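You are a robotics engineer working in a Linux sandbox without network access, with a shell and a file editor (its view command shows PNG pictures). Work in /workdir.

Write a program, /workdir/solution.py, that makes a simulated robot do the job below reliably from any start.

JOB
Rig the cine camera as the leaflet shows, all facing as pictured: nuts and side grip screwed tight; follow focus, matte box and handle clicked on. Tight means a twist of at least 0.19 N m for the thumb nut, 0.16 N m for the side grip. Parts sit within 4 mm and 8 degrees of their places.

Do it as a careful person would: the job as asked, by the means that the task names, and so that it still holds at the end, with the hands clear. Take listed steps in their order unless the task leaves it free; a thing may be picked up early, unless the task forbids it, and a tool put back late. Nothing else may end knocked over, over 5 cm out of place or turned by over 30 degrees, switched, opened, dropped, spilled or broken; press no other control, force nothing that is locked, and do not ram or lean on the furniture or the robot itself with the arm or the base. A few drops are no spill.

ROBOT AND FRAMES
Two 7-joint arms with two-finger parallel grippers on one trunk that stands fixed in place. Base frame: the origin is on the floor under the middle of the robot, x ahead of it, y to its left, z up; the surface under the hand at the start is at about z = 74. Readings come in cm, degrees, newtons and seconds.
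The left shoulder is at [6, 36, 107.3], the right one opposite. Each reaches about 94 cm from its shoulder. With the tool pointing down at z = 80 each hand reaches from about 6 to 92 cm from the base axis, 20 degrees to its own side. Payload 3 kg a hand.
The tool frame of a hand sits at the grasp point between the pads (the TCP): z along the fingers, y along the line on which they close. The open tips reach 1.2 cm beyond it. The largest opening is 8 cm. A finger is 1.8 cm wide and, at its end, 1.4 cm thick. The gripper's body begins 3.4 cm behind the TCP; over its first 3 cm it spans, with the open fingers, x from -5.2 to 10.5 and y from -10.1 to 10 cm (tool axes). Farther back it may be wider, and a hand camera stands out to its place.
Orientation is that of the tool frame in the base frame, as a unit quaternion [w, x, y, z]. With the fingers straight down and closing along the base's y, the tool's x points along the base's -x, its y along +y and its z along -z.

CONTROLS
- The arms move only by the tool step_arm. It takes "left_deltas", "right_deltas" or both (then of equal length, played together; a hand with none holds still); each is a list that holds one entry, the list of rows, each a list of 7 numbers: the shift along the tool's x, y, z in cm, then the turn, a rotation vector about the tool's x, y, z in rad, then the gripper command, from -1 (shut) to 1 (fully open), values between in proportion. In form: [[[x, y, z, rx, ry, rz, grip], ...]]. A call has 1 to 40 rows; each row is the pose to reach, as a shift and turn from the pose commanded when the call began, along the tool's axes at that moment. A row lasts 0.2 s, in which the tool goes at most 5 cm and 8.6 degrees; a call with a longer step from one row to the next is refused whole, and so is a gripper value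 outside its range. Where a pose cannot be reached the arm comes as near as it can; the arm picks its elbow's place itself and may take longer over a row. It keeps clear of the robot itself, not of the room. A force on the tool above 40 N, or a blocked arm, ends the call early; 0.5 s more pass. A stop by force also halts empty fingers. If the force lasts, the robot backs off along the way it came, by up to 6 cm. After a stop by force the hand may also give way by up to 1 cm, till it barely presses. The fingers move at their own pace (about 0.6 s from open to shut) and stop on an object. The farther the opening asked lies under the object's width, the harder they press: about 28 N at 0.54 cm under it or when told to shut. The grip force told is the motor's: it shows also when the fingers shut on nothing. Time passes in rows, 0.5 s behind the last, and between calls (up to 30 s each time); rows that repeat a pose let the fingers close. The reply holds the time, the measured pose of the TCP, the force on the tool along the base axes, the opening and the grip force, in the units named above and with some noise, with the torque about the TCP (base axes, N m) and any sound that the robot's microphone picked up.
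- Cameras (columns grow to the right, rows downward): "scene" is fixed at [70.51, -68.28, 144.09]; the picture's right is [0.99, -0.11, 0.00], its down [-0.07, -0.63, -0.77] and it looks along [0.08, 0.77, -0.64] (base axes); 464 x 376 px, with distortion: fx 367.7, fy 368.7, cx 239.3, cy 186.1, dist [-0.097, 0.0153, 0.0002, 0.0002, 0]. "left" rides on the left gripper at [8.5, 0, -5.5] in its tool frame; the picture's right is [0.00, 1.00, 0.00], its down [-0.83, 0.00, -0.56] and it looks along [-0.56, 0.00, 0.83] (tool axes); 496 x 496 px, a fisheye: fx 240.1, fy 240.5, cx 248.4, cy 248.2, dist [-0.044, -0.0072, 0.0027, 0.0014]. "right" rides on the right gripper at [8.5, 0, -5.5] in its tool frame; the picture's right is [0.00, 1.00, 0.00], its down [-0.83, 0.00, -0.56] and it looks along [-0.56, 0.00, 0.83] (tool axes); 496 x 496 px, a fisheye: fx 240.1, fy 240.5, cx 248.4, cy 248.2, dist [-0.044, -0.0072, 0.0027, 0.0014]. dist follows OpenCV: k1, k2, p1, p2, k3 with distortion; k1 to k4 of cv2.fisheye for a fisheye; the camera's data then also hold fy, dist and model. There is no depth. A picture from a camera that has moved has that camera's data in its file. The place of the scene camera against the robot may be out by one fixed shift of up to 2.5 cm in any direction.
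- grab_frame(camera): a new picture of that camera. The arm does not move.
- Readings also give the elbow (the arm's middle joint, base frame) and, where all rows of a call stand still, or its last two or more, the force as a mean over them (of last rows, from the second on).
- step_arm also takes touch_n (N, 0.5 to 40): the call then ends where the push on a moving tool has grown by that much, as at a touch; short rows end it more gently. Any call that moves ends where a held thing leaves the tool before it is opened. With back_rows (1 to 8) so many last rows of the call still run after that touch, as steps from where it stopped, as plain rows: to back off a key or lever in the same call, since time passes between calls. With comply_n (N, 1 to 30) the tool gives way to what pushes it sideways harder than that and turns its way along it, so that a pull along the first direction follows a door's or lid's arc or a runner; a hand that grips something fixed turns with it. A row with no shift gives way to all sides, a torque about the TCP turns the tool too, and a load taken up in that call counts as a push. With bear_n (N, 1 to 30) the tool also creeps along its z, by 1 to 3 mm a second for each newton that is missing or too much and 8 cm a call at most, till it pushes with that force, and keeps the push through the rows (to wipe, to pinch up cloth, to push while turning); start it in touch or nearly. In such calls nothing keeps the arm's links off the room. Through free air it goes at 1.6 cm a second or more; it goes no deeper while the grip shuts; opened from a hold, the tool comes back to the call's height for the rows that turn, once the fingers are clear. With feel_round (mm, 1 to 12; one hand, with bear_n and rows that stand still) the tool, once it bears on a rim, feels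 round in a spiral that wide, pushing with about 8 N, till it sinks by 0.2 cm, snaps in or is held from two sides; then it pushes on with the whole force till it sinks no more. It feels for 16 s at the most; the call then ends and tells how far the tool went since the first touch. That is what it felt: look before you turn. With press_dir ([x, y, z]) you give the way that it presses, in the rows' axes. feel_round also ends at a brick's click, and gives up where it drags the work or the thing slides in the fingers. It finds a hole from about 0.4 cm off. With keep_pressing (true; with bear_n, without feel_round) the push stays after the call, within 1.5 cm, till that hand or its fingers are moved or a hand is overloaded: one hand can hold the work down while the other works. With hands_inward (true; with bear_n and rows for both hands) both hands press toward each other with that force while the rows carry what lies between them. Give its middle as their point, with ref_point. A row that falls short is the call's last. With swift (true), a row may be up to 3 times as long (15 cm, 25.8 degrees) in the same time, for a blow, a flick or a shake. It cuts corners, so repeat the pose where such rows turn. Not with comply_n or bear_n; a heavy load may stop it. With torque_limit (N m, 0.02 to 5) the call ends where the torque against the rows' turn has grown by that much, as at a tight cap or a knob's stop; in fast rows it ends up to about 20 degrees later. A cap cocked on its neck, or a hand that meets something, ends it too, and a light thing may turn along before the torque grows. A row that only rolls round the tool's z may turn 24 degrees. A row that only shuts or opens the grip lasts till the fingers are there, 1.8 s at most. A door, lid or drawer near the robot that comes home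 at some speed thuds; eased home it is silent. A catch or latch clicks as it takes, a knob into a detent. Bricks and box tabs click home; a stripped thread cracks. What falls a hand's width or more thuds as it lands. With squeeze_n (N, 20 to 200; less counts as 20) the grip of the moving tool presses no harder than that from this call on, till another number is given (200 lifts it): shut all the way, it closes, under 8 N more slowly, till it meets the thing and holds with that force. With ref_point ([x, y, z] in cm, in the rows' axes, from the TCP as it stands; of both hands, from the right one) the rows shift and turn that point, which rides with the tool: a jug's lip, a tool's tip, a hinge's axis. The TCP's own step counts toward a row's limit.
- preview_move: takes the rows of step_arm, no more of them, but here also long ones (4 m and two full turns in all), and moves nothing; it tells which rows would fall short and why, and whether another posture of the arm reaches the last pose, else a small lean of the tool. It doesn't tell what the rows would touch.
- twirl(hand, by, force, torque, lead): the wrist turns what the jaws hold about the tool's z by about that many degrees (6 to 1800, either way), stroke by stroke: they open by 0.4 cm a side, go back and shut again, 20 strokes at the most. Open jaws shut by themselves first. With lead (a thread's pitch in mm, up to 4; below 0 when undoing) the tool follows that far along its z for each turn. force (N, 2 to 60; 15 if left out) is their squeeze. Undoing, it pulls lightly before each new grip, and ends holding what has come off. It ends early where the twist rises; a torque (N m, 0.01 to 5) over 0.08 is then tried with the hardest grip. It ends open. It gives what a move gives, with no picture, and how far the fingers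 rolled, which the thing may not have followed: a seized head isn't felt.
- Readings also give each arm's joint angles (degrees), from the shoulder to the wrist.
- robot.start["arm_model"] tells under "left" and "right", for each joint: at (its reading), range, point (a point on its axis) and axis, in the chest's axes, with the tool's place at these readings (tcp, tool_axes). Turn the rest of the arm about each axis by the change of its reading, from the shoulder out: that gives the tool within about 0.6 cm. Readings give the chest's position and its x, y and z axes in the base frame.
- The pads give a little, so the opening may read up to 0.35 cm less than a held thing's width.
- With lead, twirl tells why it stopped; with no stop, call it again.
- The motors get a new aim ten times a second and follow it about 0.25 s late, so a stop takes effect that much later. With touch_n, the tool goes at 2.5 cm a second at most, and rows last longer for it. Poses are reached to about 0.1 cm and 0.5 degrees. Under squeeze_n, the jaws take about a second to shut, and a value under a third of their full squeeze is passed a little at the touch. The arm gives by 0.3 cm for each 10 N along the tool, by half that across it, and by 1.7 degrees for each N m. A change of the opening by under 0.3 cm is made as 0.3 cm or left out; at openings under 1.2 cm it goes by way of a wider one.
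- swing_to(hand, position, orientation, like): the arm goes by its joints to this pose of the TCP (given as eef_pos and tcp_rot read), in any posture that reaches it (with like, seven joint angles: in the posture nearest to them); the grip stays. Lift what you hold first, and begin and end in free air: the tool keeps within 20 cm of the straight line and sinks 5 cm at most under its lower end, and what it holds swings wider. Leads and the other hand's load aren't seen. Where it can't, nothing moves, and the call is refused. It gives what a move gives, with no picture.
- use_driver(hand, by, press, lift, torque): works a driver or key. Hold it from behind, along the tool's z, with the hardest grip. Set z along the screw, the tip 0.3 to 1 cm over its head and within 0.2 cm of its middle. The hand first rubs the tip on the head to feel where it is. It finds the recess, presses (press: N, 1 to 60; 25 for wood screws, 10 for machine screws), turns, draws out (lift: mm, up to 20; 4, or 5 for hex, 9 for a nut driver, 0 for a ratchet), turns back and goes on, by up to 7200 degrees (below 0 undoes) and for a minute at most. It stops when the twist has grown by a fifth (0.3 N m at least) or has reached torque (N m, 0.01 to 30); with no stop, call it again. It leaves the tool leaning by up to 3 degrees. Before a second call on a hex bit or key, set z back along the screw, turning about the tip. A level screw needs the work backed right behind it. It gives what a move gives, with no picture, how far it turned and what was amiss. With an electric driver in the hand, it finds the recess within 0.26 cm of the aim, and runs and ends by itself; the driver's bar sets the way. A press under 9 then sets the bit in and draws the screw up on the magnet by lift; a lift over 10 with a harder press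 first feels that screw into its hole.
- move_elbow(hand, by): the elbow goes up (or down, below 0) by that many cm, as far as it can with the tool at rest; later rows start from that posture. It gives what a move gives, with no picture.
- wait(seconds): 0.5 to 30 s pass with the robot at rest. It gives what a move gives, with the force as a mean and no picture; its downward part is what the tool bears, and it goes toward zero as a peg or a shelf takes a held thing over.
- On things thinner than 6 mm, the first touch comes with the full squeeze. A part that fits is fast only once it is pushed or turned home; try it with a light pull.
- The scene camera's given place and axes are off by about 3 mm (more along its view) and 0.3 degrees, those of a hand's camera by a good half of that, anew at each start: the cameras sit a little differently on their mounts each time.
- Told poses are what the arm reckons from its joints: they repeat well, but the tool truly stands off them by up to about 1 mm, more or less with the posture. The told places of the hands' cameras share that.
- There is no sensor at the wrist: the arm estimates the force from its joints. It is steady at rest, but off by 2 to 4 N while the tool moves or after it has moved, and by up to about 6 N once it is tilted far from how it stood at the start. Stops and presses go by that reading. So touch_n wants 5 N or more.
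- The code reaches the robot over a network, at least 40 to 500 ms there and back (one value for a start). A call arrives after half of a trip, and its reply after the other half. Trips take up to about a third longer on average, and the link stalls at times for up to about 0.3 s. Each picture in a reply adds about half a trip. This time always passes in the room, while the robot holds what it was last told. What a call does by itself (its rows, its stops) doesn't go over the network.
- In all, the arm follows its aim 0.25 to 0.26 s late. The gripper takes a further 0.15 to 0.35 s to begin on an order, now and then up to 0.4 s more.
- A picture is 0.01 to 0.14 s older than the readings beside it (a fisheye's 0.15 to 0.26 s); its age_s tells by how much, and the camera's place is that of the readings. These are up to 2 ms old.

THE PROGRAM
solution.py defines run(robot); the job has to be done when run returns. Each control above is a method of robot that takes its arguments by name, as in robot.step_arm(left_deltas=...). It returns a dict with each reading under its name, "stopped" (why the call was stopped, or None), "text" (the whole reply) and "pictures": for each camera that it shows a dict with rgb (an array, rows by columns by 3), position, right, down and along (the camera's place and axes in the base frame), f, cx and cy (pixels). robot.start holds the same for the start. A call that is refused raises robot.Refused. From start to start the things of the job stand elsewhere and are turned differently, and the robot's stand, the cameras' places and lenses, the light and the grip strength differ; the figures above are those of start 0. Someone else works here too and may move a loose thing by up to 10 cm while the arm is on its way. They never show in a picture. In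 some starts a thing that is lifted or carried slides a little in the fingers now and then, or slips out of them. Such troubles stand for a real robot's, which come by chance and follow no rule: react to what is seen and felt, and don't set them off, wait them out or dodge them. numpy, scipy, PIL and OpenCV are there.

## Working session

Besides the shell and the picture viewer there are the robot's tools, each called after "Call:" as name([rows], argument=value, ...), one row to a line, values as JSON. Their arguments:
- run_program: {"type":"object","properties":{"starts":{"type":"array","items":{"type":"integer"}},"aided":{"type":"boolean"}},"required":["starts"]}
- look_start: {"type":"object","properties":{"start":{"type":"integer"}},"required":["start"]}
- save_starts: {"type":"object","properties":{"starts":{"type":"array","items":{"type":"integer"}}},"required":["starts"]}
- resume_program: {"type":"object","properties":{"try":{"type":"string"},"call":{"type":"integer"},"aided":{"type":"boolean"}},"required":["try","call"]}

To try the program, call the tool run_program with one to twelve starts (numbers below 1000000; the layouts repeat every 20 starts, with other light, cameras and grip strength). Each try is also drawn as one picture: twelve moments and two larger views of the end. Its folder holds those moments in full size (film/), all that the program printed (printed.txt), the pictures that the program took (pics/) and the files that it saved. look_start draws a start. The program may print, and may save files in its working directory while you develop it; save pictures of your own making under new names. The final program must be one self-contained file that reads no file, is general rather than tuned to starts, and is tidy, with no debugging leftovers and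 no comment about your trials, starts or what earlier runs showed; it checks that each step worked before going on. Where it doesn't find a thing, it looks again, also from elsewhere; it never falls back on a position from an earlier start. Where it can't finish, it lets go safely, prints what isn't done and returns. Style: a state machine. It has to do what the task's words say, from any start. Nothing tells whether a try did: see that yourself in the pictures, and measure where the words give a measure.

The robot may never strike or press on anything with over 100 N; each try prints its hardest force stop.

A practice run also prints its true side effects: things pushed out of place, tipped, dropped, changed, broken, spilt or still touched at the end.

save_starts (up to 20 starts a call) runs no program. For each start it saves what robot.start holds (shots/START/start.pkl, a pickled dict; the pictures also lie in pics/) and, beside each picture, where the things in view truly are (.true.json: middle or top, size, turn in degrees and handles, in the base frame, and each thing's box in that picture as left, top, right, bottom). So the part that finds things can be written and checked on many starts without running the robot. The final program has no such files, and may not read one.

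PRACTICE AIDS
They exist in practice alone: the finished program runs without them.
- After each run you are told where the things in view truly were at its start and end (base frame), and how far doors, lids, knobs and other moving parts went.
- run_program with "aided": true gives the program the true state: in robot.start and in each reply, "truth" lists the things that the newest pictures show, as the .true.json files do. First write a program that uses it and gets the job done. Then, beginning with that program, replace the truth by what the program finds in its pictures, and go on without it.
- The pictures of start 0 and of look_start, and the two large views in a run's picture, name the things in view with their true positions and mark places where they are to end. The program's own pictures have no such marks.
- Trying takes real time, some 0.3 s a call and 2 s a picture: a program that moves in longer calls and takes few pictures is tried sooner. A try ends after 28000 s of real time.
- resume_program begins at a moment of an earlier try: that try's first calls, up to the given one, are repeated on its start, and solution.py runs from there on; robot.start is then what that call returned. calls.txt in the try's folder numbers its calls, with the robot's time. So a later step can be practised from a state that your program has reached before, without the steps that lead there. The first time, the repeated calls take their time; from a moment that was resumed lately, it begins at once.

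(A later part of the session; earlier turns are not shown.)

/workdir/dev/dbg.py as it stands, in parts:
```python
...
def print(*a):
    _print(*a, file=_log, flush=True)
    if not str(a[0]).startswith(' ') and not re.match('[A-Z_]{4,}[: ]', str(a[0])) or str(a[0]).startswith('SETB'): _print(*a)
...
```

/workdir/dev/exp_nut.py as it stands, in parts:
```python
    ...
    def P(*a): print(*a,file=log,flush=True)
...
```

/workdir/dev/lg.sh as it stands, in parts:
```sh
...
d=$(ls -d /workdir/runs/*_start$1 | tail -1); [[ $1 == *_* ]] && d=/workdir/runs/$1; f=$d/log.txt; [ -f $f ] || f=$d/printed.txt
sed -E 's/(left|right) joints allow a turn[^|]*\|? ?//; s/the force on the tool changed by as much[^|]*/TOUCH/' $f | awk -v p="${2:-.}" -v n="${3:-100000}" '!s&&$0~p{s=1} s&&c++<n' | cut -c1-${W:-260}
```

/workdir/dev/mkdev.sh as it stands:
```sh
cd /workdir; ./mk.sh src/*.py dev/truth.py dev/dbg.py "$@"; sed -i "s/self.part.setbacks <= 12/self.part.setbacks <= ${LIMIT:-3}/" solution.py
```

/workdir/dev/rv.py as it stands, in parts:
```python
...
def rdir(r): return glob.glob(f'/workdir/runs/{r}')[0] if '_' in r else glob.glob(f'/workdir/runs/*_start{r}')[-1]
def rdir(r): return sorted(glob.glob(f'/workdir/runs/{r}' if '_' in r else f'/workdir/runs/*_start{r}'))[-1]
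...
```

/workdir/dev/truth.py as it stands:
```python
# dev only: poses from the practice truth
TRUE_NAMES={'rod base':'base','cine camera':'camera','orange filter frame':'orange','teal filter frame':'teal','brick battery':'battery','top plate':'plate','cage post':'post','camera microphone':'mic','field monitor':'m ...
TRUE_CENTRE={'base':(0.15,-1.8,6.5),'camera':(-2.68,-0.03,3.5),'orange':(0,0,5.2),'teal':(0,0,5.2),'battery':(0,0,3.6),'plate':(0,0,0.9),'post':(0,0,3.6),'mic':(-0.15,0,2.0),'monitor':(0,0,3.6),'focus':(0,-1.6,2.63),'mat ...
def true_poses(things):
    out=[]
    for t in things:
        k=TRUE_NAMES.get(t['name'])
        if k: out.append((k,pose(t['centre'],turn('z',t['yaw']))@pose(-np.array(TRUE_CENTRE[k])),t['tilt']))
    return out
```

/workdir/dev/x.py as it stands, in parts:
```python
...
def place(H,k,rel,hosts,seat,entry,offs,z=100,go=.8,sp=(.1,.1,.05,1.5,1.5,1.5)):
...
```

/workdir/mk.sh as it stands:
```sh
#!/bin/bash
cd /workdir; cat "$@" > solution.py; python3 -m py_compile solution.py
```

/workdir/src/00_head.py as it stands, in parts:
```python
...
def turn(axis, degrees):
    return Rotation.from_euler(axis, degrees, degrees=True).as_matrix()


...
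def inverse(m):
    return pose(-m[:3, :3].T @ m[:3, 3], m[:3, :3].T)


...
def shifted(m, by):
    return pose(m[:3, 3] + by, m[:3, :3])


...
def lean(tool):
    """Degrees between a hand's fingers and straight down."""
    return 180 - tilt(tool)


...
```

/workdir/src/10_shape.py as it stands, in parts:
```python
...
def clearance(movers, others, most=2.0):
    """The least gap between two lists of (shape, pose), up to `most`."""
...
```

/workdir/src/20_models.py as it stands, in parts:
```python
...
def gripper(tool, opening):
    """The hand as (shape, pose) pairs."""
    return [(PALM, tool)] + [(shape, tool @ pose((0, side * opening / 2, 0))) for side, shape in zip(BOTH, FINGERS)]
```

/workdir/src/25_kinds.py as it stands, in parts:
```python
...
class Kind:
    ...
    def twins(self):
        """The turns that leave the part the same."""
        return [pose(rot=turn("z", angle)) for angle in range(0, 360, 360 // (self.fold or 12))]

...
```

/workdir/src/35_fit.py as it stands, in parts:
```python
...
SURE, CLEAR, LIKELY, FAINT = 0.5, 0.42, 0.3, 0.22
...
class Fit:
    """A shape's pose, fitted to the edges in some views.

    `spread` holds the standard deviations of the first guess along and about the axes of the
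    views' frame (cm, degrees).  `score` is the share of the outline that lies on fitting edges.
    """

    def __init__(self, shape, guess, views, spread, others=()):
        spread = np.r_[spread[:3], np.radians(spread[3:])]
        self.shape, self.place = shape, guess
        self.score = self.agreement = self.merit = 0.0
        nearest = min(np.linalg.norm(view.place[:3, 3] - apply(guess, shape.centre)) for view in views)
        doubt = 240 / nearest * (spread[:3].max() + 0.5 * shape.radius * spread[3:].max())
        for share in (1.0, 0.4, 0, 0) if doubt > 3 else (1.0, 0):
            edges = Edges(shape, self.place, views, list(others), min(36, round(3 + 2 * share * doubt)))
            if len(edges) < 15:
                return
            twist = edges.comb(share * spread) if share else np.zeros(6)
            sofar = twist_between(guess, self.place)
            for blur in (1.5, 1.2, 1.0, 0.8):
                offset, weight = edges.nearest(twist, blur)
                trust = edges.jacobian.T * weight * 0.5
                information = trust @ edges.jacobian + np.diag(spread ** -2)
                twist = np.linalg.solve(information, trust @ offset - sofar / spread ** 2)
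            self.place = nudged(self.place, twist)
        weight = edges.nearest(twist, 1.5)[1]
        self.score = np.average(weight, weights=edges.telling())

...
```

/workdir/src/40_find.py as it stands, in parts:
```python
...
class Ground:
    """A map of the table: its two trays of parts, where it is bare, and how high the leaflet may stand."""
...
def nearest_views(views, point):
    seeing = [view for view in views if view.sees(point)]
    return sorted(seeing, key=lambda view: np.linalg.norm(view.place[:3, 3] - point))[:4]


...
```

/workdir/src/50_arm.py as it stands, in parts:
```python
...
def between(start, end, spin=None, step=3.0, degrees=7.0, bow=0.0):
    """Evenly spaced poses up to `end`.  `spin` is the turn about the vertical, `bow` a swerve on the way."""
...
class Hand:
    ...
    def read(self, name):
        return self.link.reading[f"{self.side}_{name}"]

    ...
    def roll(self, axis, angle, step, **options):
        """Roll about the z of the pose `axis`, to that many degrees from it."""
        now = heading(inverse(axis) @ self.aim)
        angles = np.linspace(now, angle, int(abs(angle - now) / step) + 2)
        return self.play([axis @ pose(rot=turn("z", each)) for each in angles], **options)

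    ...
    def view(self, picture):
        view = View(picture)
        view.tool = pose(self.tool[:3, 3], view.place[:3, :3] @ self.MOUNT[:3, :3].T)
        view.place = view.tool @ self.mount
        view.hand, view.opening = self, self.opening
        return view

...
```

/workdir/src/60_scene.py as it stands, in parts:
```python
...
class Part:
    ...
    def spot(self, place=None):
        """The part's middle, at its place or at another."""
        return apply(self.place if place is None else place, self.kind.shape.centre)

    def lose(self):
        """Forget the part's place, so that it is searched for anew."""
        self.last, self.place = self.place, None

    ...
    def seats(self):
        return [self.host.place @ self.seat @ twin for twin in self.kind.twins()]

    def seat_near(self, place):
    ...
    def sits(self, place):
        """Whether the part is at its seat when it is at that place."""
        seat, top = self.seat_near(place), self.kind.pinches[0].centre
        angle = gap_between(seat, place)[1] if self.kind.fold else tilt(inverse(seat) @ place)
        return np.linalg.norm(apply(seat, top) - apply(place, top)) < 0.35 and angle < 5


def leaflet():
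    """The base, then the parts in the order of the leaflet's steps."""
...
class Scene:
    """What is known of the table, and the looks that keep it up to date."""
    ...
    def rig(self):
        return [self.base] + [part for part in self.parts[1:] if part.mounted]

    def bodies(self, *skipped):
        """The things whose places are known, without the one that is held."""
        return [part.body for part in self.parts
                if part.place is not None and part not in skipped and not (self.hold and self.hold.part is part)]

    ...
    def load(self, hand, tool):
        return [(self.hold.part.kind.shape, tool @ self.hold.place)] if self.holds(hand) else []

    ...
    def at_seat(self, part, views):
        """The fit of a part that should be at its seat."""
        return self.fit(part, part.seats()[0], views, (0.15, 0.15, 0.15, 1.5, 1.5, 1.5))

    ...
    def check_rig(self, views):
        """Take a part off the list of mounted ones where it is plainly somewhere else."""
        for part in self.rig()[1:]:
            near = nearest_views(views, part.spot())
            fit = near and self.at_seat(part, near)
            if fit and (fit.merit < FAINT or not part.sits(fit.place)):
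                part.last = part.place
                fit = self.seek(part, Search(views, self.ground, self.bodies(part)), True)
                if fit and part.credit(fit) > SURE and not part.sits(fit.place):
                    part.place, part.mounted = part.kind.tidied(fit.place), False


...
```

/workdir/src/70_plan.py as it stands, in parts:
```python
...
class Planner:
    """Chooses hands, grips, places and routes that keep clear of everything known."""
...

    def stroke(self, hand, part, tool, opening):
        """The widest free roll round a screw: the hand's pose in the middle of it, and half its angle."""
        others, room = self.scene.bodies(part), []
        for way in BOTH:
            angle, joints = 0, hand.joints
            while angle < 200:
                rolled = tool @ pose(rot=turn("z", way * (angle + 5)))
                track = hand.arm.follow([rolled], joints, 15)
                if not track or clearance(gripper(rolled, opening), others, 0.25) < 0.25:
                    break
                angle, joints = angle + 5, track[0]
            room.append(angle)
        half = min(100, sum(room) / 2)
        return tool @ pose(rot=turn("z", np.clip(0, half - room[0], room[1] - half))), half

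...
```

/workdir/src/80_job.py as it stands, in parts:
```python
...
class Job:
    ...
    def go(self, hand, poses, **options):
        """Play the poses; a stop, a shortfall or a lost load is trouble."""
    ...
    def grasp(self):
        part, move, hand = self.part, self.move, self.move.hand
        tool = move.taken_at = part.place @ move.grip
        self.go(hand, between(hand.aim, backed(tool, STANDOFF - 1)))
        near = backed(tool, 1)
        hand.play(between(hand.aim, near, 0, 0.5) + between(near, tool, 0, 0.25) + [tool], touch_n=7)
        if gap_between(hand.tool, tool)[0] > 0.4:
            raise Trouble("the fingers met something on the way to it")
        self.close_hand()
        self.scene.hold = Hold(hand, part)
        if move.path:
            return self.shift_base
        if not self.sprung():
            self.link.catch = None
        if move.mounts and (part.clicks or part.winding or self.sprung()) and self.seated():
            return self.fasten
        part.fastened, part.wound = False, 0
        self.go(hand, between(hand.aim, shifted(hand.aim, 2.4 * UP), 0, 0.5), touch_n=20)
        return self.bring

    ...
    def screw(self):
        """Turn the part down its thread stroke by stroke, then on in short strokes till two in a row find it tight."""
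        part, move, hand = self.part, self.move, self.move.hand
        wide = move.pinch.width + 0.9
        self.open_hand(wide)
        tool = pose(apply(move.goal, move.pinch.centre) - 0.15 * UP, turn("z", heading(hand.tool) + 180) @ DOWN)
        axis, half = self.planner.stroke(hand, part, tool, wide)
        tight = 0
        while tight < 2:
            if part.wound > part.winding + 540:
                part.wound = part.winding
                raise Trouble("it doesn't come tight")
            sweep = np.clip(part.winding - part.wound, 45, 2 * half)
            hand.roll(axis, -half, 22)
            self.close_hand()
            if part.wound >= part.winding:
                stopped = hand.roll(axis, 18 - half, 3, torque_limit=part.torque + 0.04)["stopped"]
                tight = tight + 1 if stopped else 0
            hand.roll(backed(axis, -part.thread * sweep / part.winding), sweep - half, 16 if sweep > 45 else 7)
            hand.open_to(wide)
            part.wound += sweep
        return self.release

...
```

```bash
cd /workdir && python3 - <<'EOF'
def sub(f,a,b):
    s=open(f).read(); assert s.count(a)==1,(f,a,s.count(a)); open(f,'w').write(s.replace(a,b))
sub('src/80_job.py','hand.roll(axis, 18 - half, 3,','hand.roll(axis, 33 - half, 3,')
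sub('src/80_job.py','''        self.go(hand, between(hand.aim, shifted(hand.aim, 2.4 * UP), 0, 0.5), touch_n=20)
''','''        self.go(hand, self.planner.way_out(hand), touch_n=20)
''')
sub('src/70_plan.py','''    def stroke(self, hand, part, tool, opening):
''','''    def way_out(self, hand):
        """Poses that lift the held part from where it lies: straight up or, from under something, first aside."""
        scene, start = self.scene, hand.aim
        others = scene.bodies() + scene.ground.rims

        def gap(poses):
            return min(clearance(gripper(tool, hand.opening) + scene.load(hand, tool), others, 0.3) for tool in poses)

        def rise(tool):
            return between(tool, shifted(tool, 12 * UP), 0, 0.5)

        rubbing = min(0, gap([start])) - 0.3
        if gap(rise(start)[1::2]) < rubbing:
            for way, lift, yaw in itertools.product((2, 4, 7, 10), (0.4, 2), range(0, 360, 30)):
                aside = between(start, shifted(start, turn("z", yaw) @ (way, 0, lift)), 0, 0.5)
                if gap(aside[::2]) > rubbing and gap(rise(aside[-1])[::2]) >= 0.3:
                    return aside + rise(aside[-1])[:5]
        return rise(start)[:5]

    def stroke(self, hand, part, tool, opening):
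''')
sub('src/35_fit.py','''views' frame (cm, degrees).  `score` is the share of the outline that lies on fitting edges.
''','''views' frame (cm, degrees).  `score` is the share of the outline that lies on fitting edges,
    `count` the number of the outline's points in view.
''')
sub('src/35_fit.py','''            if len(edges) < 15:
''','''            self.count = len(edges)
            if self.count < 15:
''')
sub('src/60_scene.py','''        return [self.host.place @ self.seat @ twin for twin in self.kind.twins()]
''','''        return [self.host.place @ self.seat @ twin for twin in self.kind.twins() if self.host.place is not None]
''')
sub('src/60_scene.py','''        """Take a part off the list of mounted ones where it is plainly somewhere else."""
        for part in self.rig()[1:]:
            near = nearest_views(views, part.spot())
            fit = near and self.at_seat(part, near)
            if fit and (fit.merit < FAINT or not part.sits(fit.place)):
                part.last = part.place
''','''        """Take a part off the list of mounted ones where it is plainly gone, or somewhere else."""
        for part in self.rig()[1:]:
            near = nearest_views(views, part.spot())
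            fit = near and part.host.mounted and self.at_seat(part, near)
            if not part.host.mounted or fit and fit.count > 200 and fit.merit < FAINT / 2:
                part.mounted = False
                part.lose()
            elif fit and (fit.merit < FAINT or not part.sits(fit.place)):
                part.last = part.place
''')
EOF
grep -n "base.mounted\|\.mounted" src/*.py | cut -c1-170; cat dev/lib.py
```

```text
src/60_scene.py:20:        self.fastened = self.mounted = False
src/60_scene.py:129:        return [self.base] + [part for part in self.parts[1:] if part.mounted]
src/60_scene.py:227:        loose = [part for part in self.parts if not part.mounted and not (self.hold and self.hold.part is part)]
src/60_scene.py:240:        if self.ground is None or not self.base.mounted:
src/60_scene.py:250:            if hard and part.host.mounted:
src/60_scene.py:280:            fit = near and part.host.mounted and self.at_seat(part, near)
src/60_scene.py:281:            if not part.host.mounted or fit and fit.count > 200 and fit.merit < FAINT / 2:
src/60_scene.py:282:                part.mounted = False
src/60_scene.py:288:                    part.place, part.mounted = part.kind.tidied(fit.place), False
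src/70_plan.py:142:                 if not other.mounted and other is not part and other.place is not None]
src/80_job.py:187:        return None if all(part.mounted for part in scene.parts) else self.choose
src/80_job.py:191:        part = self.part = next((part for part in self.scene.parts if not part.mounted), self.part)
src/80_job.py:192:        if part.mounted or part.place is None:
src/80_job.py:195:            part.place, part.mounted = part.seat_near(part.place), True
src/80_job.py:205:                part.mounted = True
src/80_job.py:392:        part.place, part.mounted = part.seat_near(part.place), True
src/80_job.py:423:        left = [part.name for part in self.scene.parts[1:] if not part.mounted]
import glob,json,sys,pickle,time
sys.path.insert(0,'/workdir/dev')
import io_, views
from tile import tile
for _f in sorted(glob.glob('/workdir/src/*.py')):
    exec(compile(open(_f).read(),_f,'exec'))
def overlay(v,bodies,c,span,w=450,g=0.6,others=(),col=(0,255,0)):
    p=dict(position=v.place[:3,3],right=v.place[:3,0],down=v.place[:3,1],along=v.place[:3,2],f=v.focal[0],fy=v.focal[1],cx=v.middle[0],cy=v.middle[1],dist=v.dist,model='fisheye',bgr=np.clip(v.rgb[...,::-1],0,255).astype(np.uint8))
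    im,q=views.vcam(p,c,span,w); im=views.gam(im,g)
    for i,(s,T) in enumerate(bodies):
        o=Outline(v,s,T,[b for j,b in enumerate(bodies) if j!=i]+list(others),most=1500)
        for u in io_.project(q,apply(T,o.points)):
            if np.abs(u).max()<2000: cv2.circle(im,(int(u[0]*8),int(u[1]*8)),6,col,-1,cv2.LINE_AA,3)
    return im
exec(open('/workdir/dev/truth.py').read())
def truth_of(i):
    th=[]
    for c in ['scene','left','right']:
        for t in json.load(open(f'/workdir/shots/{i}/pics/000_{c}.true.json'))['things']:
            t.pop('box',None)
            if t not in th: th.append(t)
    return true_poses(th)
SH=dict(base=rod_base(),focus=follow_focus(),camera=cine_camera(),matte=matte_box(),orange=filter_frame(ORANGE),teal=filter_frame(TEAL),battery=battery(),plate=top_plate(),post=cage_post(),nut=thumb_nut(),grip=side_grip(),mic=microphone(),handle=top_handle(),monitor=field_monitor())
SH={k:Shape(v) for k,v in SH.items()}
```

```bash
cd /workdir && export OMP_NUM_THREADS=1 OPENBLAS_NUM_THREADS=1 && cat > dev/t34.py <<'EOF'
from rv import *
import os, types
for r in sys.argv[1:]:
    n=len(glob.glob(rdir(r)+'/view*.pkl'))
    V=[load(r,k) for k in range(8)]; P=load(r,8).parts
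    g=Ground(V,[p.body for p in P if p.place is not None]); prev=None; out=[]; t0=time.time(); c=0
    for k in range(8,n):
        d=pickle.load(open(f'{rdir(r)}/view{k:03d}.pkl','rb'))
        if d['hold'] and not prev:
            i,T,side=d['hold']; sc=Scene.__new__(Scene); sc.parts=leaflet(); sc.base=sc.parts[0]; sc.ground=g
            for p,Q,m in zip(sc.parts,d['parts'],d['mounted']): p.place,p.mounted=Q,m
            hand=types.SimpleNamespace(aim=sc.parts[i].place@inverse(T),opening=d['hands'][side=='right'][1])
            sc.hold=types.SimpleNamespace(hand=hand,part=sc.parts[i],place=T)
            w=Planner(sc).way_out(hand); c+=1
            if len(w)>5: out.append((k,sc.parts[i].name,np.round((w[-1]-hand.aim)[:3,3],1).tolist(),round(lean(hand.aim))))
        prev=d['hold']
    print(r,c,'%.1fs'%(time.time()-t0),out,flush=True)
EOF
timeout 560 python3 dev/t34.py 046_start293 046_start298 046_start289 046_start290 $(ls -d runs/045* runs/041* runs/040* runs/037* runs/029* runs/028* | xargs -n1 basename)
```

```text
046_start293 9 0.5s []
046_start298 17 0.6s []
046_start289 18 0.6s []
046_start290 17 0.6s []
028_start11 16 0.4s []
028_start12 17 0.5s []
028_start15 17 0.5s []
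028_start19 17 0.4s []
028_start2 16 0.5s []
028_start3 16 0.6s []
028_start34 16 0.6s []
028_start5 16 0.6s []
028_start6 17 0.7s []
028_start7 17 0.6s []
029_start0 18 0.8s []
029_start13 16 0.4s []
029_start18 20 0.6s []
029_start21 16 0.4s []
029_start24 13 0.3s []
029_start28 17 0.4s []
029_start32 17 0.4s []
029_start9 18 0.5s []
037_start202 18 0.5s []
037_start218 17 0.3s []
037_start226 17 0.6s []
037_start229 16 0.4s []
037_start252 17 0.4s []
037_start257 18 0.5s []
037_start277 17 0.3s []
037_start41 16 0.4s []
040_start200 16 0.3s []
040_start210 16 0.4s []
041_start206 18 0.5s []
041_start211 16 0.5s []
041_start230 18 0.5s []
045_start281 17 0.4s []
045_start284 16 0.3s []
045_start289 16 0.5s []
045_start290 16 0.4s []
045_start291 16 0.6s []
045_start293 16 0.4s []
045_start298 9 0.8s []
045_start68 17 0.7s []
```

```bash
cd /workdir && export OMP_NUM_THREADS=1 OPENBLAS_NUM_THREADS=1 && cat > dev/t35.py <<'EOF'
from rv import *
import os, types
r='046_start293'; d=load(r,73).d; i,T,side=d['hold']; P=load(r,73).parts; P[i].place=d['parts'][i]
tool=P[i].place@inverse(T); print(np.round(tool,2), np.round(P[i].place,2))
for by in np.arange(0,12,.5):
    t=shifted(tool,by*UP); print(by, round(clearance([(P[i].kind.shape,t@T)],[P[6].body],1),2), round(clearance(gripper(t,7.5),[P[6].body],1),2))
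EOF
python3 dev/t35.py; sed -n 1,94p src/10_shape.py | grep -n "def distance" -A22; grep -n "def matte_box" -A22 src/20_models.py
```

```text
[[ 1.000e-02 -1.000e+00 -1.000e-02  5.562e+01]
 [-9.900e-01 -0.000e+00 -1.600e-01  1.027e+01]
 [ 1.600e-01  1.000e-02 -9.900e-01  7.818e+01]
 [ 0.000e+00  0.000e+00  0.000e+00  1.000e+00]] [[ 0.000e+00 -1.000e+00  1.000e-02  5.558e+01]
 [ 7.300e-01 -0.000e+00 -6.800e-01  1.341e+01]
 [ 6.800e-01  1.000e-02  7.300e-01  7.404e+01]
 [ 0.000e+00  0.000e+00  0.000e+00  1.000e+00]]
0.0 0.05 0.13
0.5 0.39 0.13
1.0 0.41 0.13
1.5 0.41 0.13
2.0 0.41 0.13
2.5 0.41 0.13
3.0 0.41 0.13
3.5 0.41 0.15
4.0 0.4 0.22
4.5 0.37 0.26
5.0 0.04 0.32
5.5 -0.3 0.34
6.0 -0.11 0.34
6.5 -0.1 0.36
7.0 -0.2 0.33
7.5 -0.11 0.33
8.0 0.08 0.33
8.5 0.43 0.36
9.0 0.6 0.36
9.5 0.9 0.37
10.0 1 0.61
10.5 1 1
11.0 1 1
11.5 1 1
83:    def distance(self, points, most):
84-        """How near the points come to the shape (below 0: inside), up to `most`."""
85-        points = points[((points > self.low - most) & (points < self.high + most)).all(1)]
86-        if not len(points):
87-            return most
88-        return min(most, np.maximum.reduceat(points @ self.normals.T - self.offsets, self.firsts, axis=1).min())
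89-
90-
91-def box(x0, x1, y0, y1, z0, z1, paint):
92-    return Solid([[(x0, y0, z), (x1, y0, z), (x1, y1, z), (x0, y1, z)] for z in (z0, z1)], paint)
93-
94-
49:def matte_box():
50-    solids = [box(-0.91, 2.65, -4.39, 4.39, 2.3, 2.63, BLACK),
51-              prism("z", [(-0.91, -4.39), (-2.5, -5.47), (-2.5, 5.47), (-0.91, 4.39)], 2.3, 2.63, BLACK),
52-              box(-2.5, -0.91, -5.18, 5.18, 10.36, 10.6, BLACK),
53-              box(-2.33, -1.89, -4.45, 4.45, 10.6, 10.64, WHITE),
54-              box(0.01, 1.75, -2.2, 2.2, 0, 2.3, BLACK)]
55-    for s in BOTH:
56-        solids += [box(-0.91, 2.65, s * 3.84, s * 4.39, 2.63, 10.6, BLACK),
57-                   prism("z", [(-0.91, s * 4.39), (-2.5, s * 5.47), (-2.52, s * 5.3), (-0.91, s * 4.03)],
58-                         2.63, 10.36, BLACK),
59-                   box(0.01, 1.75, s * 3.83, s * 4.59, 0, 2.3, BLACK)]
60-        solids += [box(x0, x1, s * 3.26, s * 3.84, 2.63, 10.6, BLACK)
61-                   for x0, x1 in ((-0.91, -0.32), (0.29, 1.47), (2.09, 2.65))]
62-    return solids
63-
64-
65-def filter_frame(paint):
66-    return [box(-0.3, 0.3, -3.79, 3.79, 0, 0.95, paint), box(-0.3, 0.3, -3.79, 3.79, 7.02, 7.97, paint),
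67-            box(-0.3, 0.3, -3.79, -2.97, 0.95, 7.02, paint), box(-0.3, 0.3, 2.97, 3.79, 0.95, 7.02, paint),
68-            box(-0.3, 0.3, -1.27, 1.27, 7.97, 10.39, paint), box(-1 / 10, 1 / 10, -2.97, 2.97, 0.95, 7.02, GLASS)]
69-
70-
71-def battery():
```

```bash
cd /workdir && export OMP_NUM_THREADS=1 OPENBLAS_NUM_THREADS=1 && python3 - <<'EOF'
def sub(f,a,b):
    s=open(f).read(); assert s.count(a)==1,(f,a,s.count(a)); open(f,'w').write(s.replace(a,b))
sub('src/70_plan.py','''        rubbing = min(0, gap([start])) - 0.3
        if gap(rise(start)[1::2]) < rubbing:''','''        rubbing = min(0, gap([start])) - 0.08
        if gap(rise(start)) < rubbing:''')
sub('src/70_plan.py','''if gap(aside[::2]) > rubbing and gap(rise(aside[-1])[::2]) >= 0.3:''','''if gap(aside) > rubbing and gap(rise(aside[-1])) >= 0.3:''')
EOF
timeout 560 python3 dev/t34.py 046_start293 046_start298 046_start289 046_start290 $(ls -d runs/045* runs/041* runs/040* runs/037* runs/029* runs/028* | xargs -n1 basename) | grep -v "\[\]$"
```

```text
046_start293 9 1.5s [(73, 'teal filter', [2.0, 3.5, 4.5], 9)]
037_start226 17 1.2s [(26, 'follow focus', [-1.0, 1.7, 4.5], 40)]
```

```bash
cd /workdir && LIMIT=6 bash dev/mkdev.sh dev/fake.py
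```

```text
(no output)
```

Call:
run_program(starts=[293,252,226,200], aided=true)

```text
start 293: the program ran to its end; ended at 1049 s after 426 calls; force stops 0; side effects: none; picture: runs/048_start293/film.png
truly, at the start (base frame, cm): rod base middle [56.8, -4.3, 80.5], turned 42.0 degrees; cine camera middle [70.5, 21.3, 77.9], turned -90.0 degrees; orange filter frame middle [55.0, 29.5, 79.6], turned -90.0 degrees; teal filter frame middle [55.0, 34.0, 79.6], turned -90.0 degrees; brick battery middle [59.0, 17.2, 78.0], turned -90.0 degrees; top plate middle [54.7, -48.4, 75.8], turned -123.0 degrees; cage post middle [61.5, -27.0, 78.0], turned -90.0 degrees; cage post middle [61.5, -32.0, 78.0], turned -90.0 degrees; camera microphone middle [67.0, -33.6, 76.4], turned -90.0 degrees; field monitor middle [69.5, -43.0, 78.0], turned -90.0 degrees; follow focus middle [55.9, 23.0, 77.0], turned -90.0 degrees; matte box middle [72.9, 33.2, 79.7], turned -78.0 degrees; thumb nut middle [51.5, -27.0, 75.1], turned 90.0 degrees; thumb nut middle [51.5, -32.5, 75.1], turned 90.0 degrees; side grip middle [56.5, -29.5, 78.8], turned 90.0 degrees; top handle middle [72.5, -29.0, 77.4], turned -90.0 degrees
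truly, at the end (base frame, cm): rod base middle [53.9, -4.5, 80.5], turned -90.0 degrees; cine camera middle [55.8, -4.1, 81.5], turned -90.0 degrees; orange filter frame middle [55.0, 29.5, 79.6], turned -90.0 degrees; teal filter frame middle [72.5, -6.5, 79.2], turned -90.0 degrees; brick battery middle [59.0, 17.3, 78.0], turned -91.0 degrees; top plate middle [54.7, -48.5, 75.8], turned -123.0 degrees; cage post middle [60.0, -9.2, 81.6], turned -65.0 degrees; cage post middle [51.6, -9.2, 81.6], turned -91.0 degrees; camera microphone middle [67.0, -33.6, 76.4], turned -90.0 degrees; field monitor middle [69.5, -43.0, 78.0], turned -90.0 degrees; follow focus middle [54.2, 0.4, 78.6], turned -90.0 degrees; matte box middle [55.8, 6.2, 81.3], turned -90.0 degrees; thumb nut middle [51.5, -27.0, 75.1], turned 90.0 degrees; thumb nut middle [51.5, -32.5, 75.1], turned 90.0 degrees; side grip middle [48.3, -15.3, 79.4], turned 90.0 degrees; top handle middle [72.5, -29.0, 77.4], turned -90.0 degrees
caught {'follow focus': 0.48, 'teal filter': 0.82} shifts ['battery', 'matte box']
follow focus: it slipped out of the fingers
shifted belief [-3.5 -7.   0. ]
matte box: the left hand was held up: stopped in row 9 (left hand): the force on the tool changed by as much as was asked; the commanded pose now lies on the row's line, as far along as the tool got
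teal filter: it slipped out of the fingers
teal filter: it isn't to be seen
teal filter: the right hand was held up: stopped in row 4 (right hand): the arm was blocked (forearm on something outside); the commanded pose is now the measured one
teal filter: the right hand finds no way
teal filter: the right hand finds no way
teal filter: the right hand finds no way
teal filter: the right hand finds no way
Not done: teal filter, orange filter, top plate, thumb nut, thumb nut, microphone, battery, top handle, field monitor
SETBACKS {'follow focus': 1, 'matte box': 1, 'teal filter': 7} t 1048 cpu 152 views 112

start 252: the program ran to its end; ended at 1478 s after 627 calls; force stops 0; side effects: none; picture: runs/048_start252/film.png
truly, at the start (base frame, cm): rod base middle [66.1, -6.2, 80.5], turned 8.0 degrees; cine camera middle [74.1, 21.0, 77.9], turned -89.0 degrees; orange filter frame middle [58.4, 28.9, 79.6], turned -89.0 degrees; teal filter frame middle [58.3, 33.4, 79.6], turned -89.0 degrees; brick battery middle [62.7, 16.7, 78.0], turned -89.0 degrees; top plate middle [60.4, -49.0, 75.7], turned -71.0 degrees; cage post middle [66.5, -27.0, 78.0], turned -90.0 degrees; cage post middle [66.5, -32.0, 78.0], turned -90.0 degrees; camera microphone middle [72.0, -33.6, 76.4], turned -90.0 degrees; field monitor middle [74.5, -43.0, 78.0], turned -90.0 degrees; follow focus middle [59.5, 22.4, 77.0], turned -89.0 degrees; matte box middle [67.5, 44.0, 76.6], turned -80.0 degrees; thumb nut middle [56.5, -27.0, 75.1], turned 90.0 degrees; thumb nut middle [56.5, -32.5, 75.1], turned 90.0 degrees; side grip middle [61.5, -29.5, 78.8], turned 90.0 degrees; top handle middle [77.5, -29.0, 77.4], turned -90.0 degrees
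truly, at the end (base frame, cm): rod base middle [58.8, -3.3, 80.5], turned -91.0 degrees; cine camera middle [60.7, -2.8, 81.5], turned -91.0 degrees; orange filter frame middle [60.8, 7.6, 83.8], turned -91.0 degrees; teal filter frame middle [60.8, 5.8, 83.8], turned -91.0 degrees; brick battery middle [60.4, -13.7, 81.6], turned -91.0 degrees; top plate middle [60.6, -5.9, 86.1], turned -91.0 degrees; cage post middle [64.8, -8.0, 81.6], turned -63.0 degrees; cage post middle [56.4, -7.9, 81.6], turned -90.0 degrees; camera microphone middle [64.6, -3.4, 88.0], turned -91.0 degrees; field monitor middle [60.5, -8.0, 94.6], turned -90.0 degrees; follow focus middle [59.2, 1.7, 78.6], turned -91.0 degrees; matte box middle [60.9, 7.5, 81.3], turned -91.0 degrees; thumb nut middle [64.8, -8.0, 86.7], turned 151.0 degrees; thumb nut middle [56.4, -7.9, 86.7], turned 61.0 degrees; side grip middle [53.0, -13.9, 79.4], turned 89.0 degrees; top handle middle [60.6, -5.1, 89.0], turned -91.0 degrees
caught {'top handle': 0.82, 'field monitor': 0.85} shifts ['matte box', 'field monitor']
shifted belief [-4.9 -6.3  0. ]
matte box: the left hand was held up: stopped in row 6 (left hand): the force on the tool changed by as much as was asked; the commanded pose now lies on the row's line, as far along as the tool got
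top handle: it slipped out of the fingers
shifted belief [-2.7  1.3  0. ]
field monitor: it slipped out of the fingers
The camera is rigged.
SETBACKS {'matte box': 1, 'top handle': 1, 'field monitor': 1} t 1478 cpu 170 views 119

start 226: the program ran to its end; ended at 1298 s after 614 calls; force stops 0; side effects: none; picture: runs/048_start226/film.png
truly, at the start (base frame, cm): rod base middle [60.6, 3.8, 80.5], turned 26.0 degrees; cine camera middle [70.5, 31.3, 77.9], turned -90.0 degrees; orange filter frame middle [55.0, 39.5, 79.6], turned -90.0 degrees; teal filter frame middle [55.0, 44.0, 79.6], turned -90.0 degrees; brick battery middle [59.0, 27.2, 78.0], turned -90.0 degrees; top plate middle [57.5, -31.5, 76.1], turned -144.0 degrees; cage post middle [63.6, -15.6, 78.0], turned -94.0 degrees; cage post middle [63.2, -20.6, 78.0], turned -94.0 degrees; camera microphone middle [68.6, -22.6, 76.4], turned -94.0 degrees; field monitor middle [70.5, -32.1, 78.0], turned -94.0 degrees; follow focus middle [55.9, 33.0, 77.0], turned -90.0 degrees; matte box middle [68.5, 43.8, 79.7], turned -90.0 degrees; thumb nut middle [53.6, -15.0, 75.1], turned 86.0 degrees; thumb nut middle [53.2, -20.5, 75.1], turned 86.0 degrees; side grip middle [58.4, -17.8, 78.8], turned 86.0 degrees; top handle middle [74.4, -18.4, 77.4], turned -94.0 degrees
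truly, at the end (base frame, cm): rod base middle [54.0, 5.0, 80.5], turned -91.0 degrees; cine camera middle [55.9, 5.5, 81.5], turned -91.0 degrees; orange filter frame middle [56.1, 15.9, 83.8], turned -91.0 degrees; teal filter frame middle [56.1, 14.1, 83.8], turned -91.0 degrees; brick battery middle [55.6, -5.5, 81.6], turned -91.0 degrees; top plate middle [55.8, 2.5, 86.1], turned -91.0 degrees; cage post middle [60.0, 0.2, 81.6], turned -68.0 degrees; cage post middle [51.6, 0.5, 81.6], turned -96.0 degrees; camera microphone middle [59.9, 5.0, 88.0], turned -91.0 degrees; field monitor middle [55.8, 0.4, 94.6], turned -91.0 degrees; follow focus middle [54.5, 10.0, 78.6], turned -91.0 degrees; matte box middle [56.1, 15.7, 81.3], turned -91.0 degrees; thumb nut middle [51.6, 0.4, 86.7], turned -13.0 degrees; thumb nut middle [60.0, 0.2, 86.7], turned 77.0 degrees; side grip middle [48.1, -5.6, 79.4], turned 85.0 degrees; top handle middle [55.9, 3.3, 89.0], turned -91.0 degrees
caught {'cage post': 0.37, 'microphone': 0.9} shifts ['thumb nut', 'cage post']
shifted belief [2.9 2.7 0. ]
cage post: it slipped out of the fingers
shifted belief [-3.6  4.8  0. ]
thumb nut: the rig is no longer where it was seen
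microphone: it slipped out of the fingers
The camera is rigged.
SETBACKS {'cage post': 1, 'thumb nut': 1, 'microphone': 1} t 1298 cpu 129 views 117

start 200: the program ran to its end; ended at 1360 s after 636 calls; force stops 0; side effects: none; picture: runs/048_start200/film.png
truly, at the start (base frame, cm): rod base middle [80.5, 2.3, 80.5], turned 7.0 degrees; cine camera middle [78.4, 31.8, 77.9], turned -101.0 degrees; orange filter frame middle [65.4, 39.3, 79.6], turned -90.0 degrees; teal filter frame middle [65.3, 43.8, 79.6], turned -90.0 degrees; brick battery middle [69.4, 27.1, 78.0], turned -90.0 degrees; top plate middle [65.1, -27.3, 76.1], turned -93.0 degrees; cage post middle [71.8, -13.6, 78.0], turned -93.0 degrees; cage post middle [71.5, -18.6, 78.0], turned -93.0 degrees; camera microphone middle [77.0, -20.5, 76.4], turned -93.0 degrees; field monitor middle [79.0, -30.0, 78.0], turned -93.0 degrees; follow focus middle [66.4, 32.8, 77.0], turned -90.0 degrees; matte box middle [59.0, 50.3, 79.3], turned -98.0 degrees; thumb nut middle [61.8, -13.2, 75.1], turned 87.0 degrees; thumb nut middle [61.5, -18.7, 75.1], turned 87.0 degrees; side grip middle [66.7, -15.9, 78.8], turned 87.0 degrees; top handle middle [82.7, -16.2, 77.4], turned -93.0 degrees
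truly, at the end (base frame, cm): rod base middle [61.7, 7.0, 80.5], turned -80.0 degrees; cine camera middle [63.5, 7.8, 81.5], turned -80.0 degrees; orange filter frame middle [61.7, 18.0, 83.8], turned -80.0 degrees; teal filter frame middle [62.0, 16.3, 83.8], turned -80.0 degrees; brick battery middle [65.2, -3.0, 81.6], turned -81.0 degrees; top plate middle [64.0, 4.8, 86.1], turned -80.0 degrees; cage post middle [68.4, 3.4, 81.6], turned -56.0 degrees; cage post middle [60.1, 2.0, 81.6], turned -83.0 degrees; camera microphone middle [67.5, 8.0, 88.0], turned -80.0 degrees; field monitor middle [64.3, 2.8, 94.6], turned -79.0 degrees; follow focus middle [61.1, 11.9, 78.6], turned -81.0 degrees; matte box middle [61.7, 17.9, 81.3], turned -80.0 degrees; thumb nut middle [60.1, 2.0, 86.7], turned 9.0 degrees; thumb nut middle [68.4, 3.4, 86.7], turned 80.0 degrees; side grip middle [57.9, -4.5, 79.4], turned 7.0 degrees; top handle middle [63.7, 5.6, 89.0], turned -79.0 degrees
caught {'follow focus': 0.39, 'side grip': 0.16} shifts ['battery', 'cine camera']
follow focus: it slipped out of the fingers
side grip: it slipped out of the fingers
shifted belief [-5.4 -4.9  0. ]
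cine camera: the left hand was held up: stopped in row 7 (left hand): the force on the tool changed by as much as was asked; the commanded pose now lies on the row's line, as far along as the tool got
shifted belief [ 1.8 -3.2  0. ]
battery: the rig is no longer where it was seen
The camera is rigged.
SETBACKS {'follow focus': 1, 'side grip': 1, 'cine camera': 1, 'battery': 1} t 1360 cpu 95 views 124
```

```bash
cd /workdir; n=$(grep -n "PLAN teal" runs/048_start293/log.txt | sed -n 2p | cut -d: -f1); sed -n "$((n-1)),$((n+75))p" runs/048_start293/log.txt | sed -E 's/(left|right) joints allow a turn[^|]*\|? ?//; s/the force on the tool changed by as much[^|]*/TOUCH/' | grep -v "^   #[0-9]* view" | cut -c1-220 | grep -v "fit \(cage\|side\|cine\|foll\)"
```

```text
     fit matte box 0.63*0.90 moved [0.01, -0.0, -0.04] [-0.1, -0.1, -0.2] ERR [-0.03, 0.09, -0.17] yaw -0.3 tilt 0.2/0.0
PLAN teal filter right p1 MOVE lean 8/38 op 8.0/8.0 goal [ 72.5 -18.7  74.3] -90 y [0.  0.  6.1] w7.6
APPROACH: teal filter t822 cpu132
   #347 t847 r n1  -> [46.32, -46.99, 105.98] w8.00 F[-1, 0, 1] G0 Tz-0.05 yaw-179 J4,-23,-18,143,-8,59,-9 
   #348 t853 l n24  -> [45.98, 46.92, 105.94] w4.54 F[-1, -1, 0] G0 Tz0.03 yaw-180 J-27,-23,11,144,5,59,-19 
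   #349 t858 r n17  -> [54.81, 12.86, 90.07] w8.00 F[-1, 1, 1] G0 Tz-0.01 yaw-88 J40,39,8,86,-12,62,-39 
   #350 t861 r n9 {'touch_n': 12} -> [54.74, 12.9, 86.09] w8.00 F[-1, -1, 2] G0 Tz0.05 yaw-88 J40,42,8,87,-12,58,-38 
     fit teal filter 0.76*0.96 moved [-0.02, 0.01, -0.03] [0.7, 0.1, -0.0] ERR [0.01, -0.02, -0.01] yaw 0.0 tilt 59.3/57.0
GRASP: teal filter t861 cpu133
   #352 t863 r n1  -> [55.21, 12.55, 85.2] w8.00 F[0, 1, 0] G0 Tz0.00 yaw-88 J40,43,8,87,-12,56,-39 
   #353 t867 r n16 {'touch_n': 7} -> [55.26, 11.78, 79.24] w8.00 F[-2, 1, 4] G0 Tz0.02 yaw-88 J39,48,7,87,-13,51,-38 
   #354 t869 r n1  -> [55.25, 11.8, 79.24] w7.50 F[-2, 1, 3] G39 Tz0.01 yaw-88 J40,48,7,87,-13,51,-38 
   #355 t875 r n5 {'touch_n': 20} -> [55.26, 11.83, 81.74] w7.50 F[-2, 2, -1] G39 Tz-0.08 yaw-88 J39,46,7,88,-13,52,-39 
SET_DOWN: teal filter t875 cpu137
   #356 t879 r n17  -> [72.75, -11.34, 94.72] w7.50 F[-1, 0, 0] G38 Tz0.01 yaw-89 J32,50,-5,62,-30,88,-56 
   #357 t886 r n29 {'touch_n': 12} -> [72.73, -11.31, 80.75] w7.50 F[-1, 1, 0] G39 Tz0.02 yaw-89 J31,62,-4,62,-30,78,-50 
     refit_held teal filter 0.76*0.00 0.63*0.00 0.33*0.00 0.30*0.00 moved [0.1, 1.5, -4.3] [35.7, 0.3, 0.5] ERR [-0.04, -0.01, -0.12] yaw 0.0 tilt 54.4/55.0
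   #359 t889 r n6  -> [72.99, -11.16, 79.51] w7.50 F[-2, 0, -1] G39 Tz0.09 yaw-90 J36,77,-9,40,-34,93,-52 right hand out of reach, approached as far as the arm can: row 4 (row 4: the arm is stretched; short by 0.6 cm and
teal filter: the right hand was held up: stopped in row 4 (right hand): the arm was blocked (forearm on something outside); the commanded pose is now the measured one
RECOVER: teal filter t889 cpu138
   #360 t891 r n10 {'touch_n': 12} -> [72.98, -11.13, 81.97] w7.50 F[0, 1, -1] G40 Tz-0.15 yaw-90 J36,73,-9,44,-34,93,-52 the right forearm leant on something, up to 6 N | stops so far: 1
SURVEY: teal filter t891 cpu138
   #361 t898 r n26  -> [58.88, -46.96, 106.02] w7.49 F[0, 1, 1] G39 Tz0.06 yaw-180 J8,-0,-20,121,-1,60,-12 stops so far: 1
   #362 t900 l n7  -> [43.95, 53.92, 102.94] w4.54 F[-1, 0, 1] G0 Tz0.00 yaw-180 J-31,-19,5,146,2,54,-27 stops so far: 1
   #364 t903 l n10  -> [62.01, 51.98, 102.91] w4.54 F[-2, 1, 1] G0 Tz-0.06 yaw-140 J-28,8,12,114,-2,57,26 stops so far: 1
   #366 t908 l n18  -> [57.96, 27.99, 102.91] w4.54 F[-1, 1, 1] G0 Tz0.03 yaw120 J-16,-1,24,126,0,55,-51 stops so far: 1
   #368 t912 l n13  -> [72.02, 24.02, 102.86] w4.54 F[-2, 0, 1] G0 Tz0.04 yaw180 J-8,25,22,92,-10,65,16 stops so far: 1
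   #370 t915 l n11  -> [62.01, 1.88, 102.9] w4.54 F[-2, 0, 1] G0 Tz0.10 yaw-180 J8,23,27,96,-11,64,38 stops so far: 1
   #372 t919 l n10  -> [43.96, 4.04, 103.06] w4.54 F[-1, 1, -1] G0 Tz0.12 yaw150 J6,-7,33,132,5,54,6 stops so far: 1
   #374 t923 l n15  -> [45.93, 47.04, 106.23] w4.54 F[-2, 0, 0] G0 Tz0.03 yaw-180 J-18,-22,2,144,1,59,-16 stops so far: 1
   #375 t925 r n8  -> [58.86, -53.98, 103.09] w7.49 F[-2, 2, 0] G38 Tz-0.10 yaw180 J4,4,-23,120,2,56,-20 stops so far: 1
   #377 t929 r n10  -> [62.02, -51.98, 103.08] w7.49 F[-2, 0, 2] G38 Tz0.09 yaw140 J6,9,-23,114,4,58,22 stops so far: 1
   #379 t934 r n18  -> [58.93, -27.97, 103.04] w7.46 F[0, 0, 0] G38 Tz-0.09 yaw-120 J17,0,-8,124,0,55,-51 stops so far: 1
   #381 t938 r n13  -> [72.08, -23.95, 102.97] w7.47 F[-2, -1, -1] G38 Tz-0.03 yaw180 J22,24,-14,92,6,65,7 stops so far: 1
   #383 t942 r n14  -> [62.16, -1.98, 103.01] w7.47 F[-1, 0, 0] G38 Tz0.05 yaw180 J37,21,-7,96,3,63,30 stops so far: 1
   #385 t945 r n9  -> [58.74, -4.0, 103.0] w7.47 F[0, 1, 3] G38 Tz0.01 yaw-150 J34,14,-3,106,1,60,1 stops so far: 1
     stock teal filter [55.3, 6.3, 74.3]/-88/59, orange filter [54.9, 29.6, 74.3]/-89/0, top plate [54.7, -48.3, 74.8]/-123/9, thumb nut [51.5, -32.4, 74.3]/0/0, thumb nut [51.5, -26.9, 74.3]/0/0, microphone [66.9, -34.0
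SET_DOWN: teal filter t945 cpu141
   #387 t953 r n20  -> [58.72, -46.95, 106.08] w7.47 F[-2, 2, 1] G38 Tz-0.12 yaw180 J11,-1,-22,121,-1,60,-11 stops so far: 1
teal filter: the right hand finds no way
RECOVER: teal filter t953 cpu143
   #388 t957 r n10 {'touch_n': 12} -> [58.73, -46.95, 108.57] w7.47 F[-1, 0, 2] G38 Tz-0.02 yaw180 J11,-2,-22,119,-1,64,-11 stops so far: 1
SURVEY: teal filter t957 cpu143
   #389 t959 l n7  -> [44.0, 54.06, 102.98] w4.54 F[-1, 0, -1] G0 Tz0.02 yaw-180 J-21,-19,-4,145,-2,54,-24 stops so far: 1
   #391 t963 l n10  -> [62.04, 52.03, 102.96] w4.54 F[-2, 0, 0] G0 Tz0.07 yaw-140 J-18,8,2,114,-1,58,25 stops so far: 1
   #393 t968 l n18  -> [58.03, 28.0, 102.93] w4.54 F[-2, 1, 1] G0 Tz0.10 yaw120 J-7,-1,15,126,0,55,-51 stops so far: 1
   #395 t972 l n13  -> [72.01, 24.04, 102.88] w4.54 F[-2, 0, 1] G0 Tz0.01 yaw180 J-2,24,14,92,-6,65,14 stops so far: 1
   #397 t975 l n11  -> [62.03, 1.96, 102.94] w4.54 F[-2, 1, 1] G0 Tz0.12 yaw-180 J14,22,20,96,-8,63,36 stops so far: 1
   #399 t978 l n10  -> [44.03, 4.03, 102.98] w4.54 F[0, 0, 0] G0 Tz0.03 yaw150 J14,-6,26,132,4,55,8 stops so far: 1
   #401 t983 l n15  -> [45.96, 47.04, 106.09] w4.54 F[-1, -1, 1] G0 Tz0.07 yaw-180 J-10,-22,-5,144,-2,59,-13 stops so far: 1
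   #402 t985 r n8  -> [58.86, -54.02, 102.96] w7.47 F[-2, 1, 1] G38 Tz0.10 yaw180 J6,5,-25,120,2,56,-20 stops so far: 1
   #404 t988 r n10  -> [61.97, -52.06, 102.95] w7.47 F[-2, 0, 1] G38 Tz-0.08 yaw140 J14,10,-32,114,6,58,20 stops so far: 1
   #406 t993 r n18  -> [58.87, -28.05, 102.95] w7.47 F[-2, 0, 1] G38 Tz0.12 yaw-120 J24,0,-16,124,0,55,-52 stops so far: 1
   #408 t997 r n13  -> [72.04, -24.07, 102.92] w7.47 F[-3, 0, 2] G38 Tz0.04 yaw180 J25,25,-18,92,8,65,6 stops so far: 1
```

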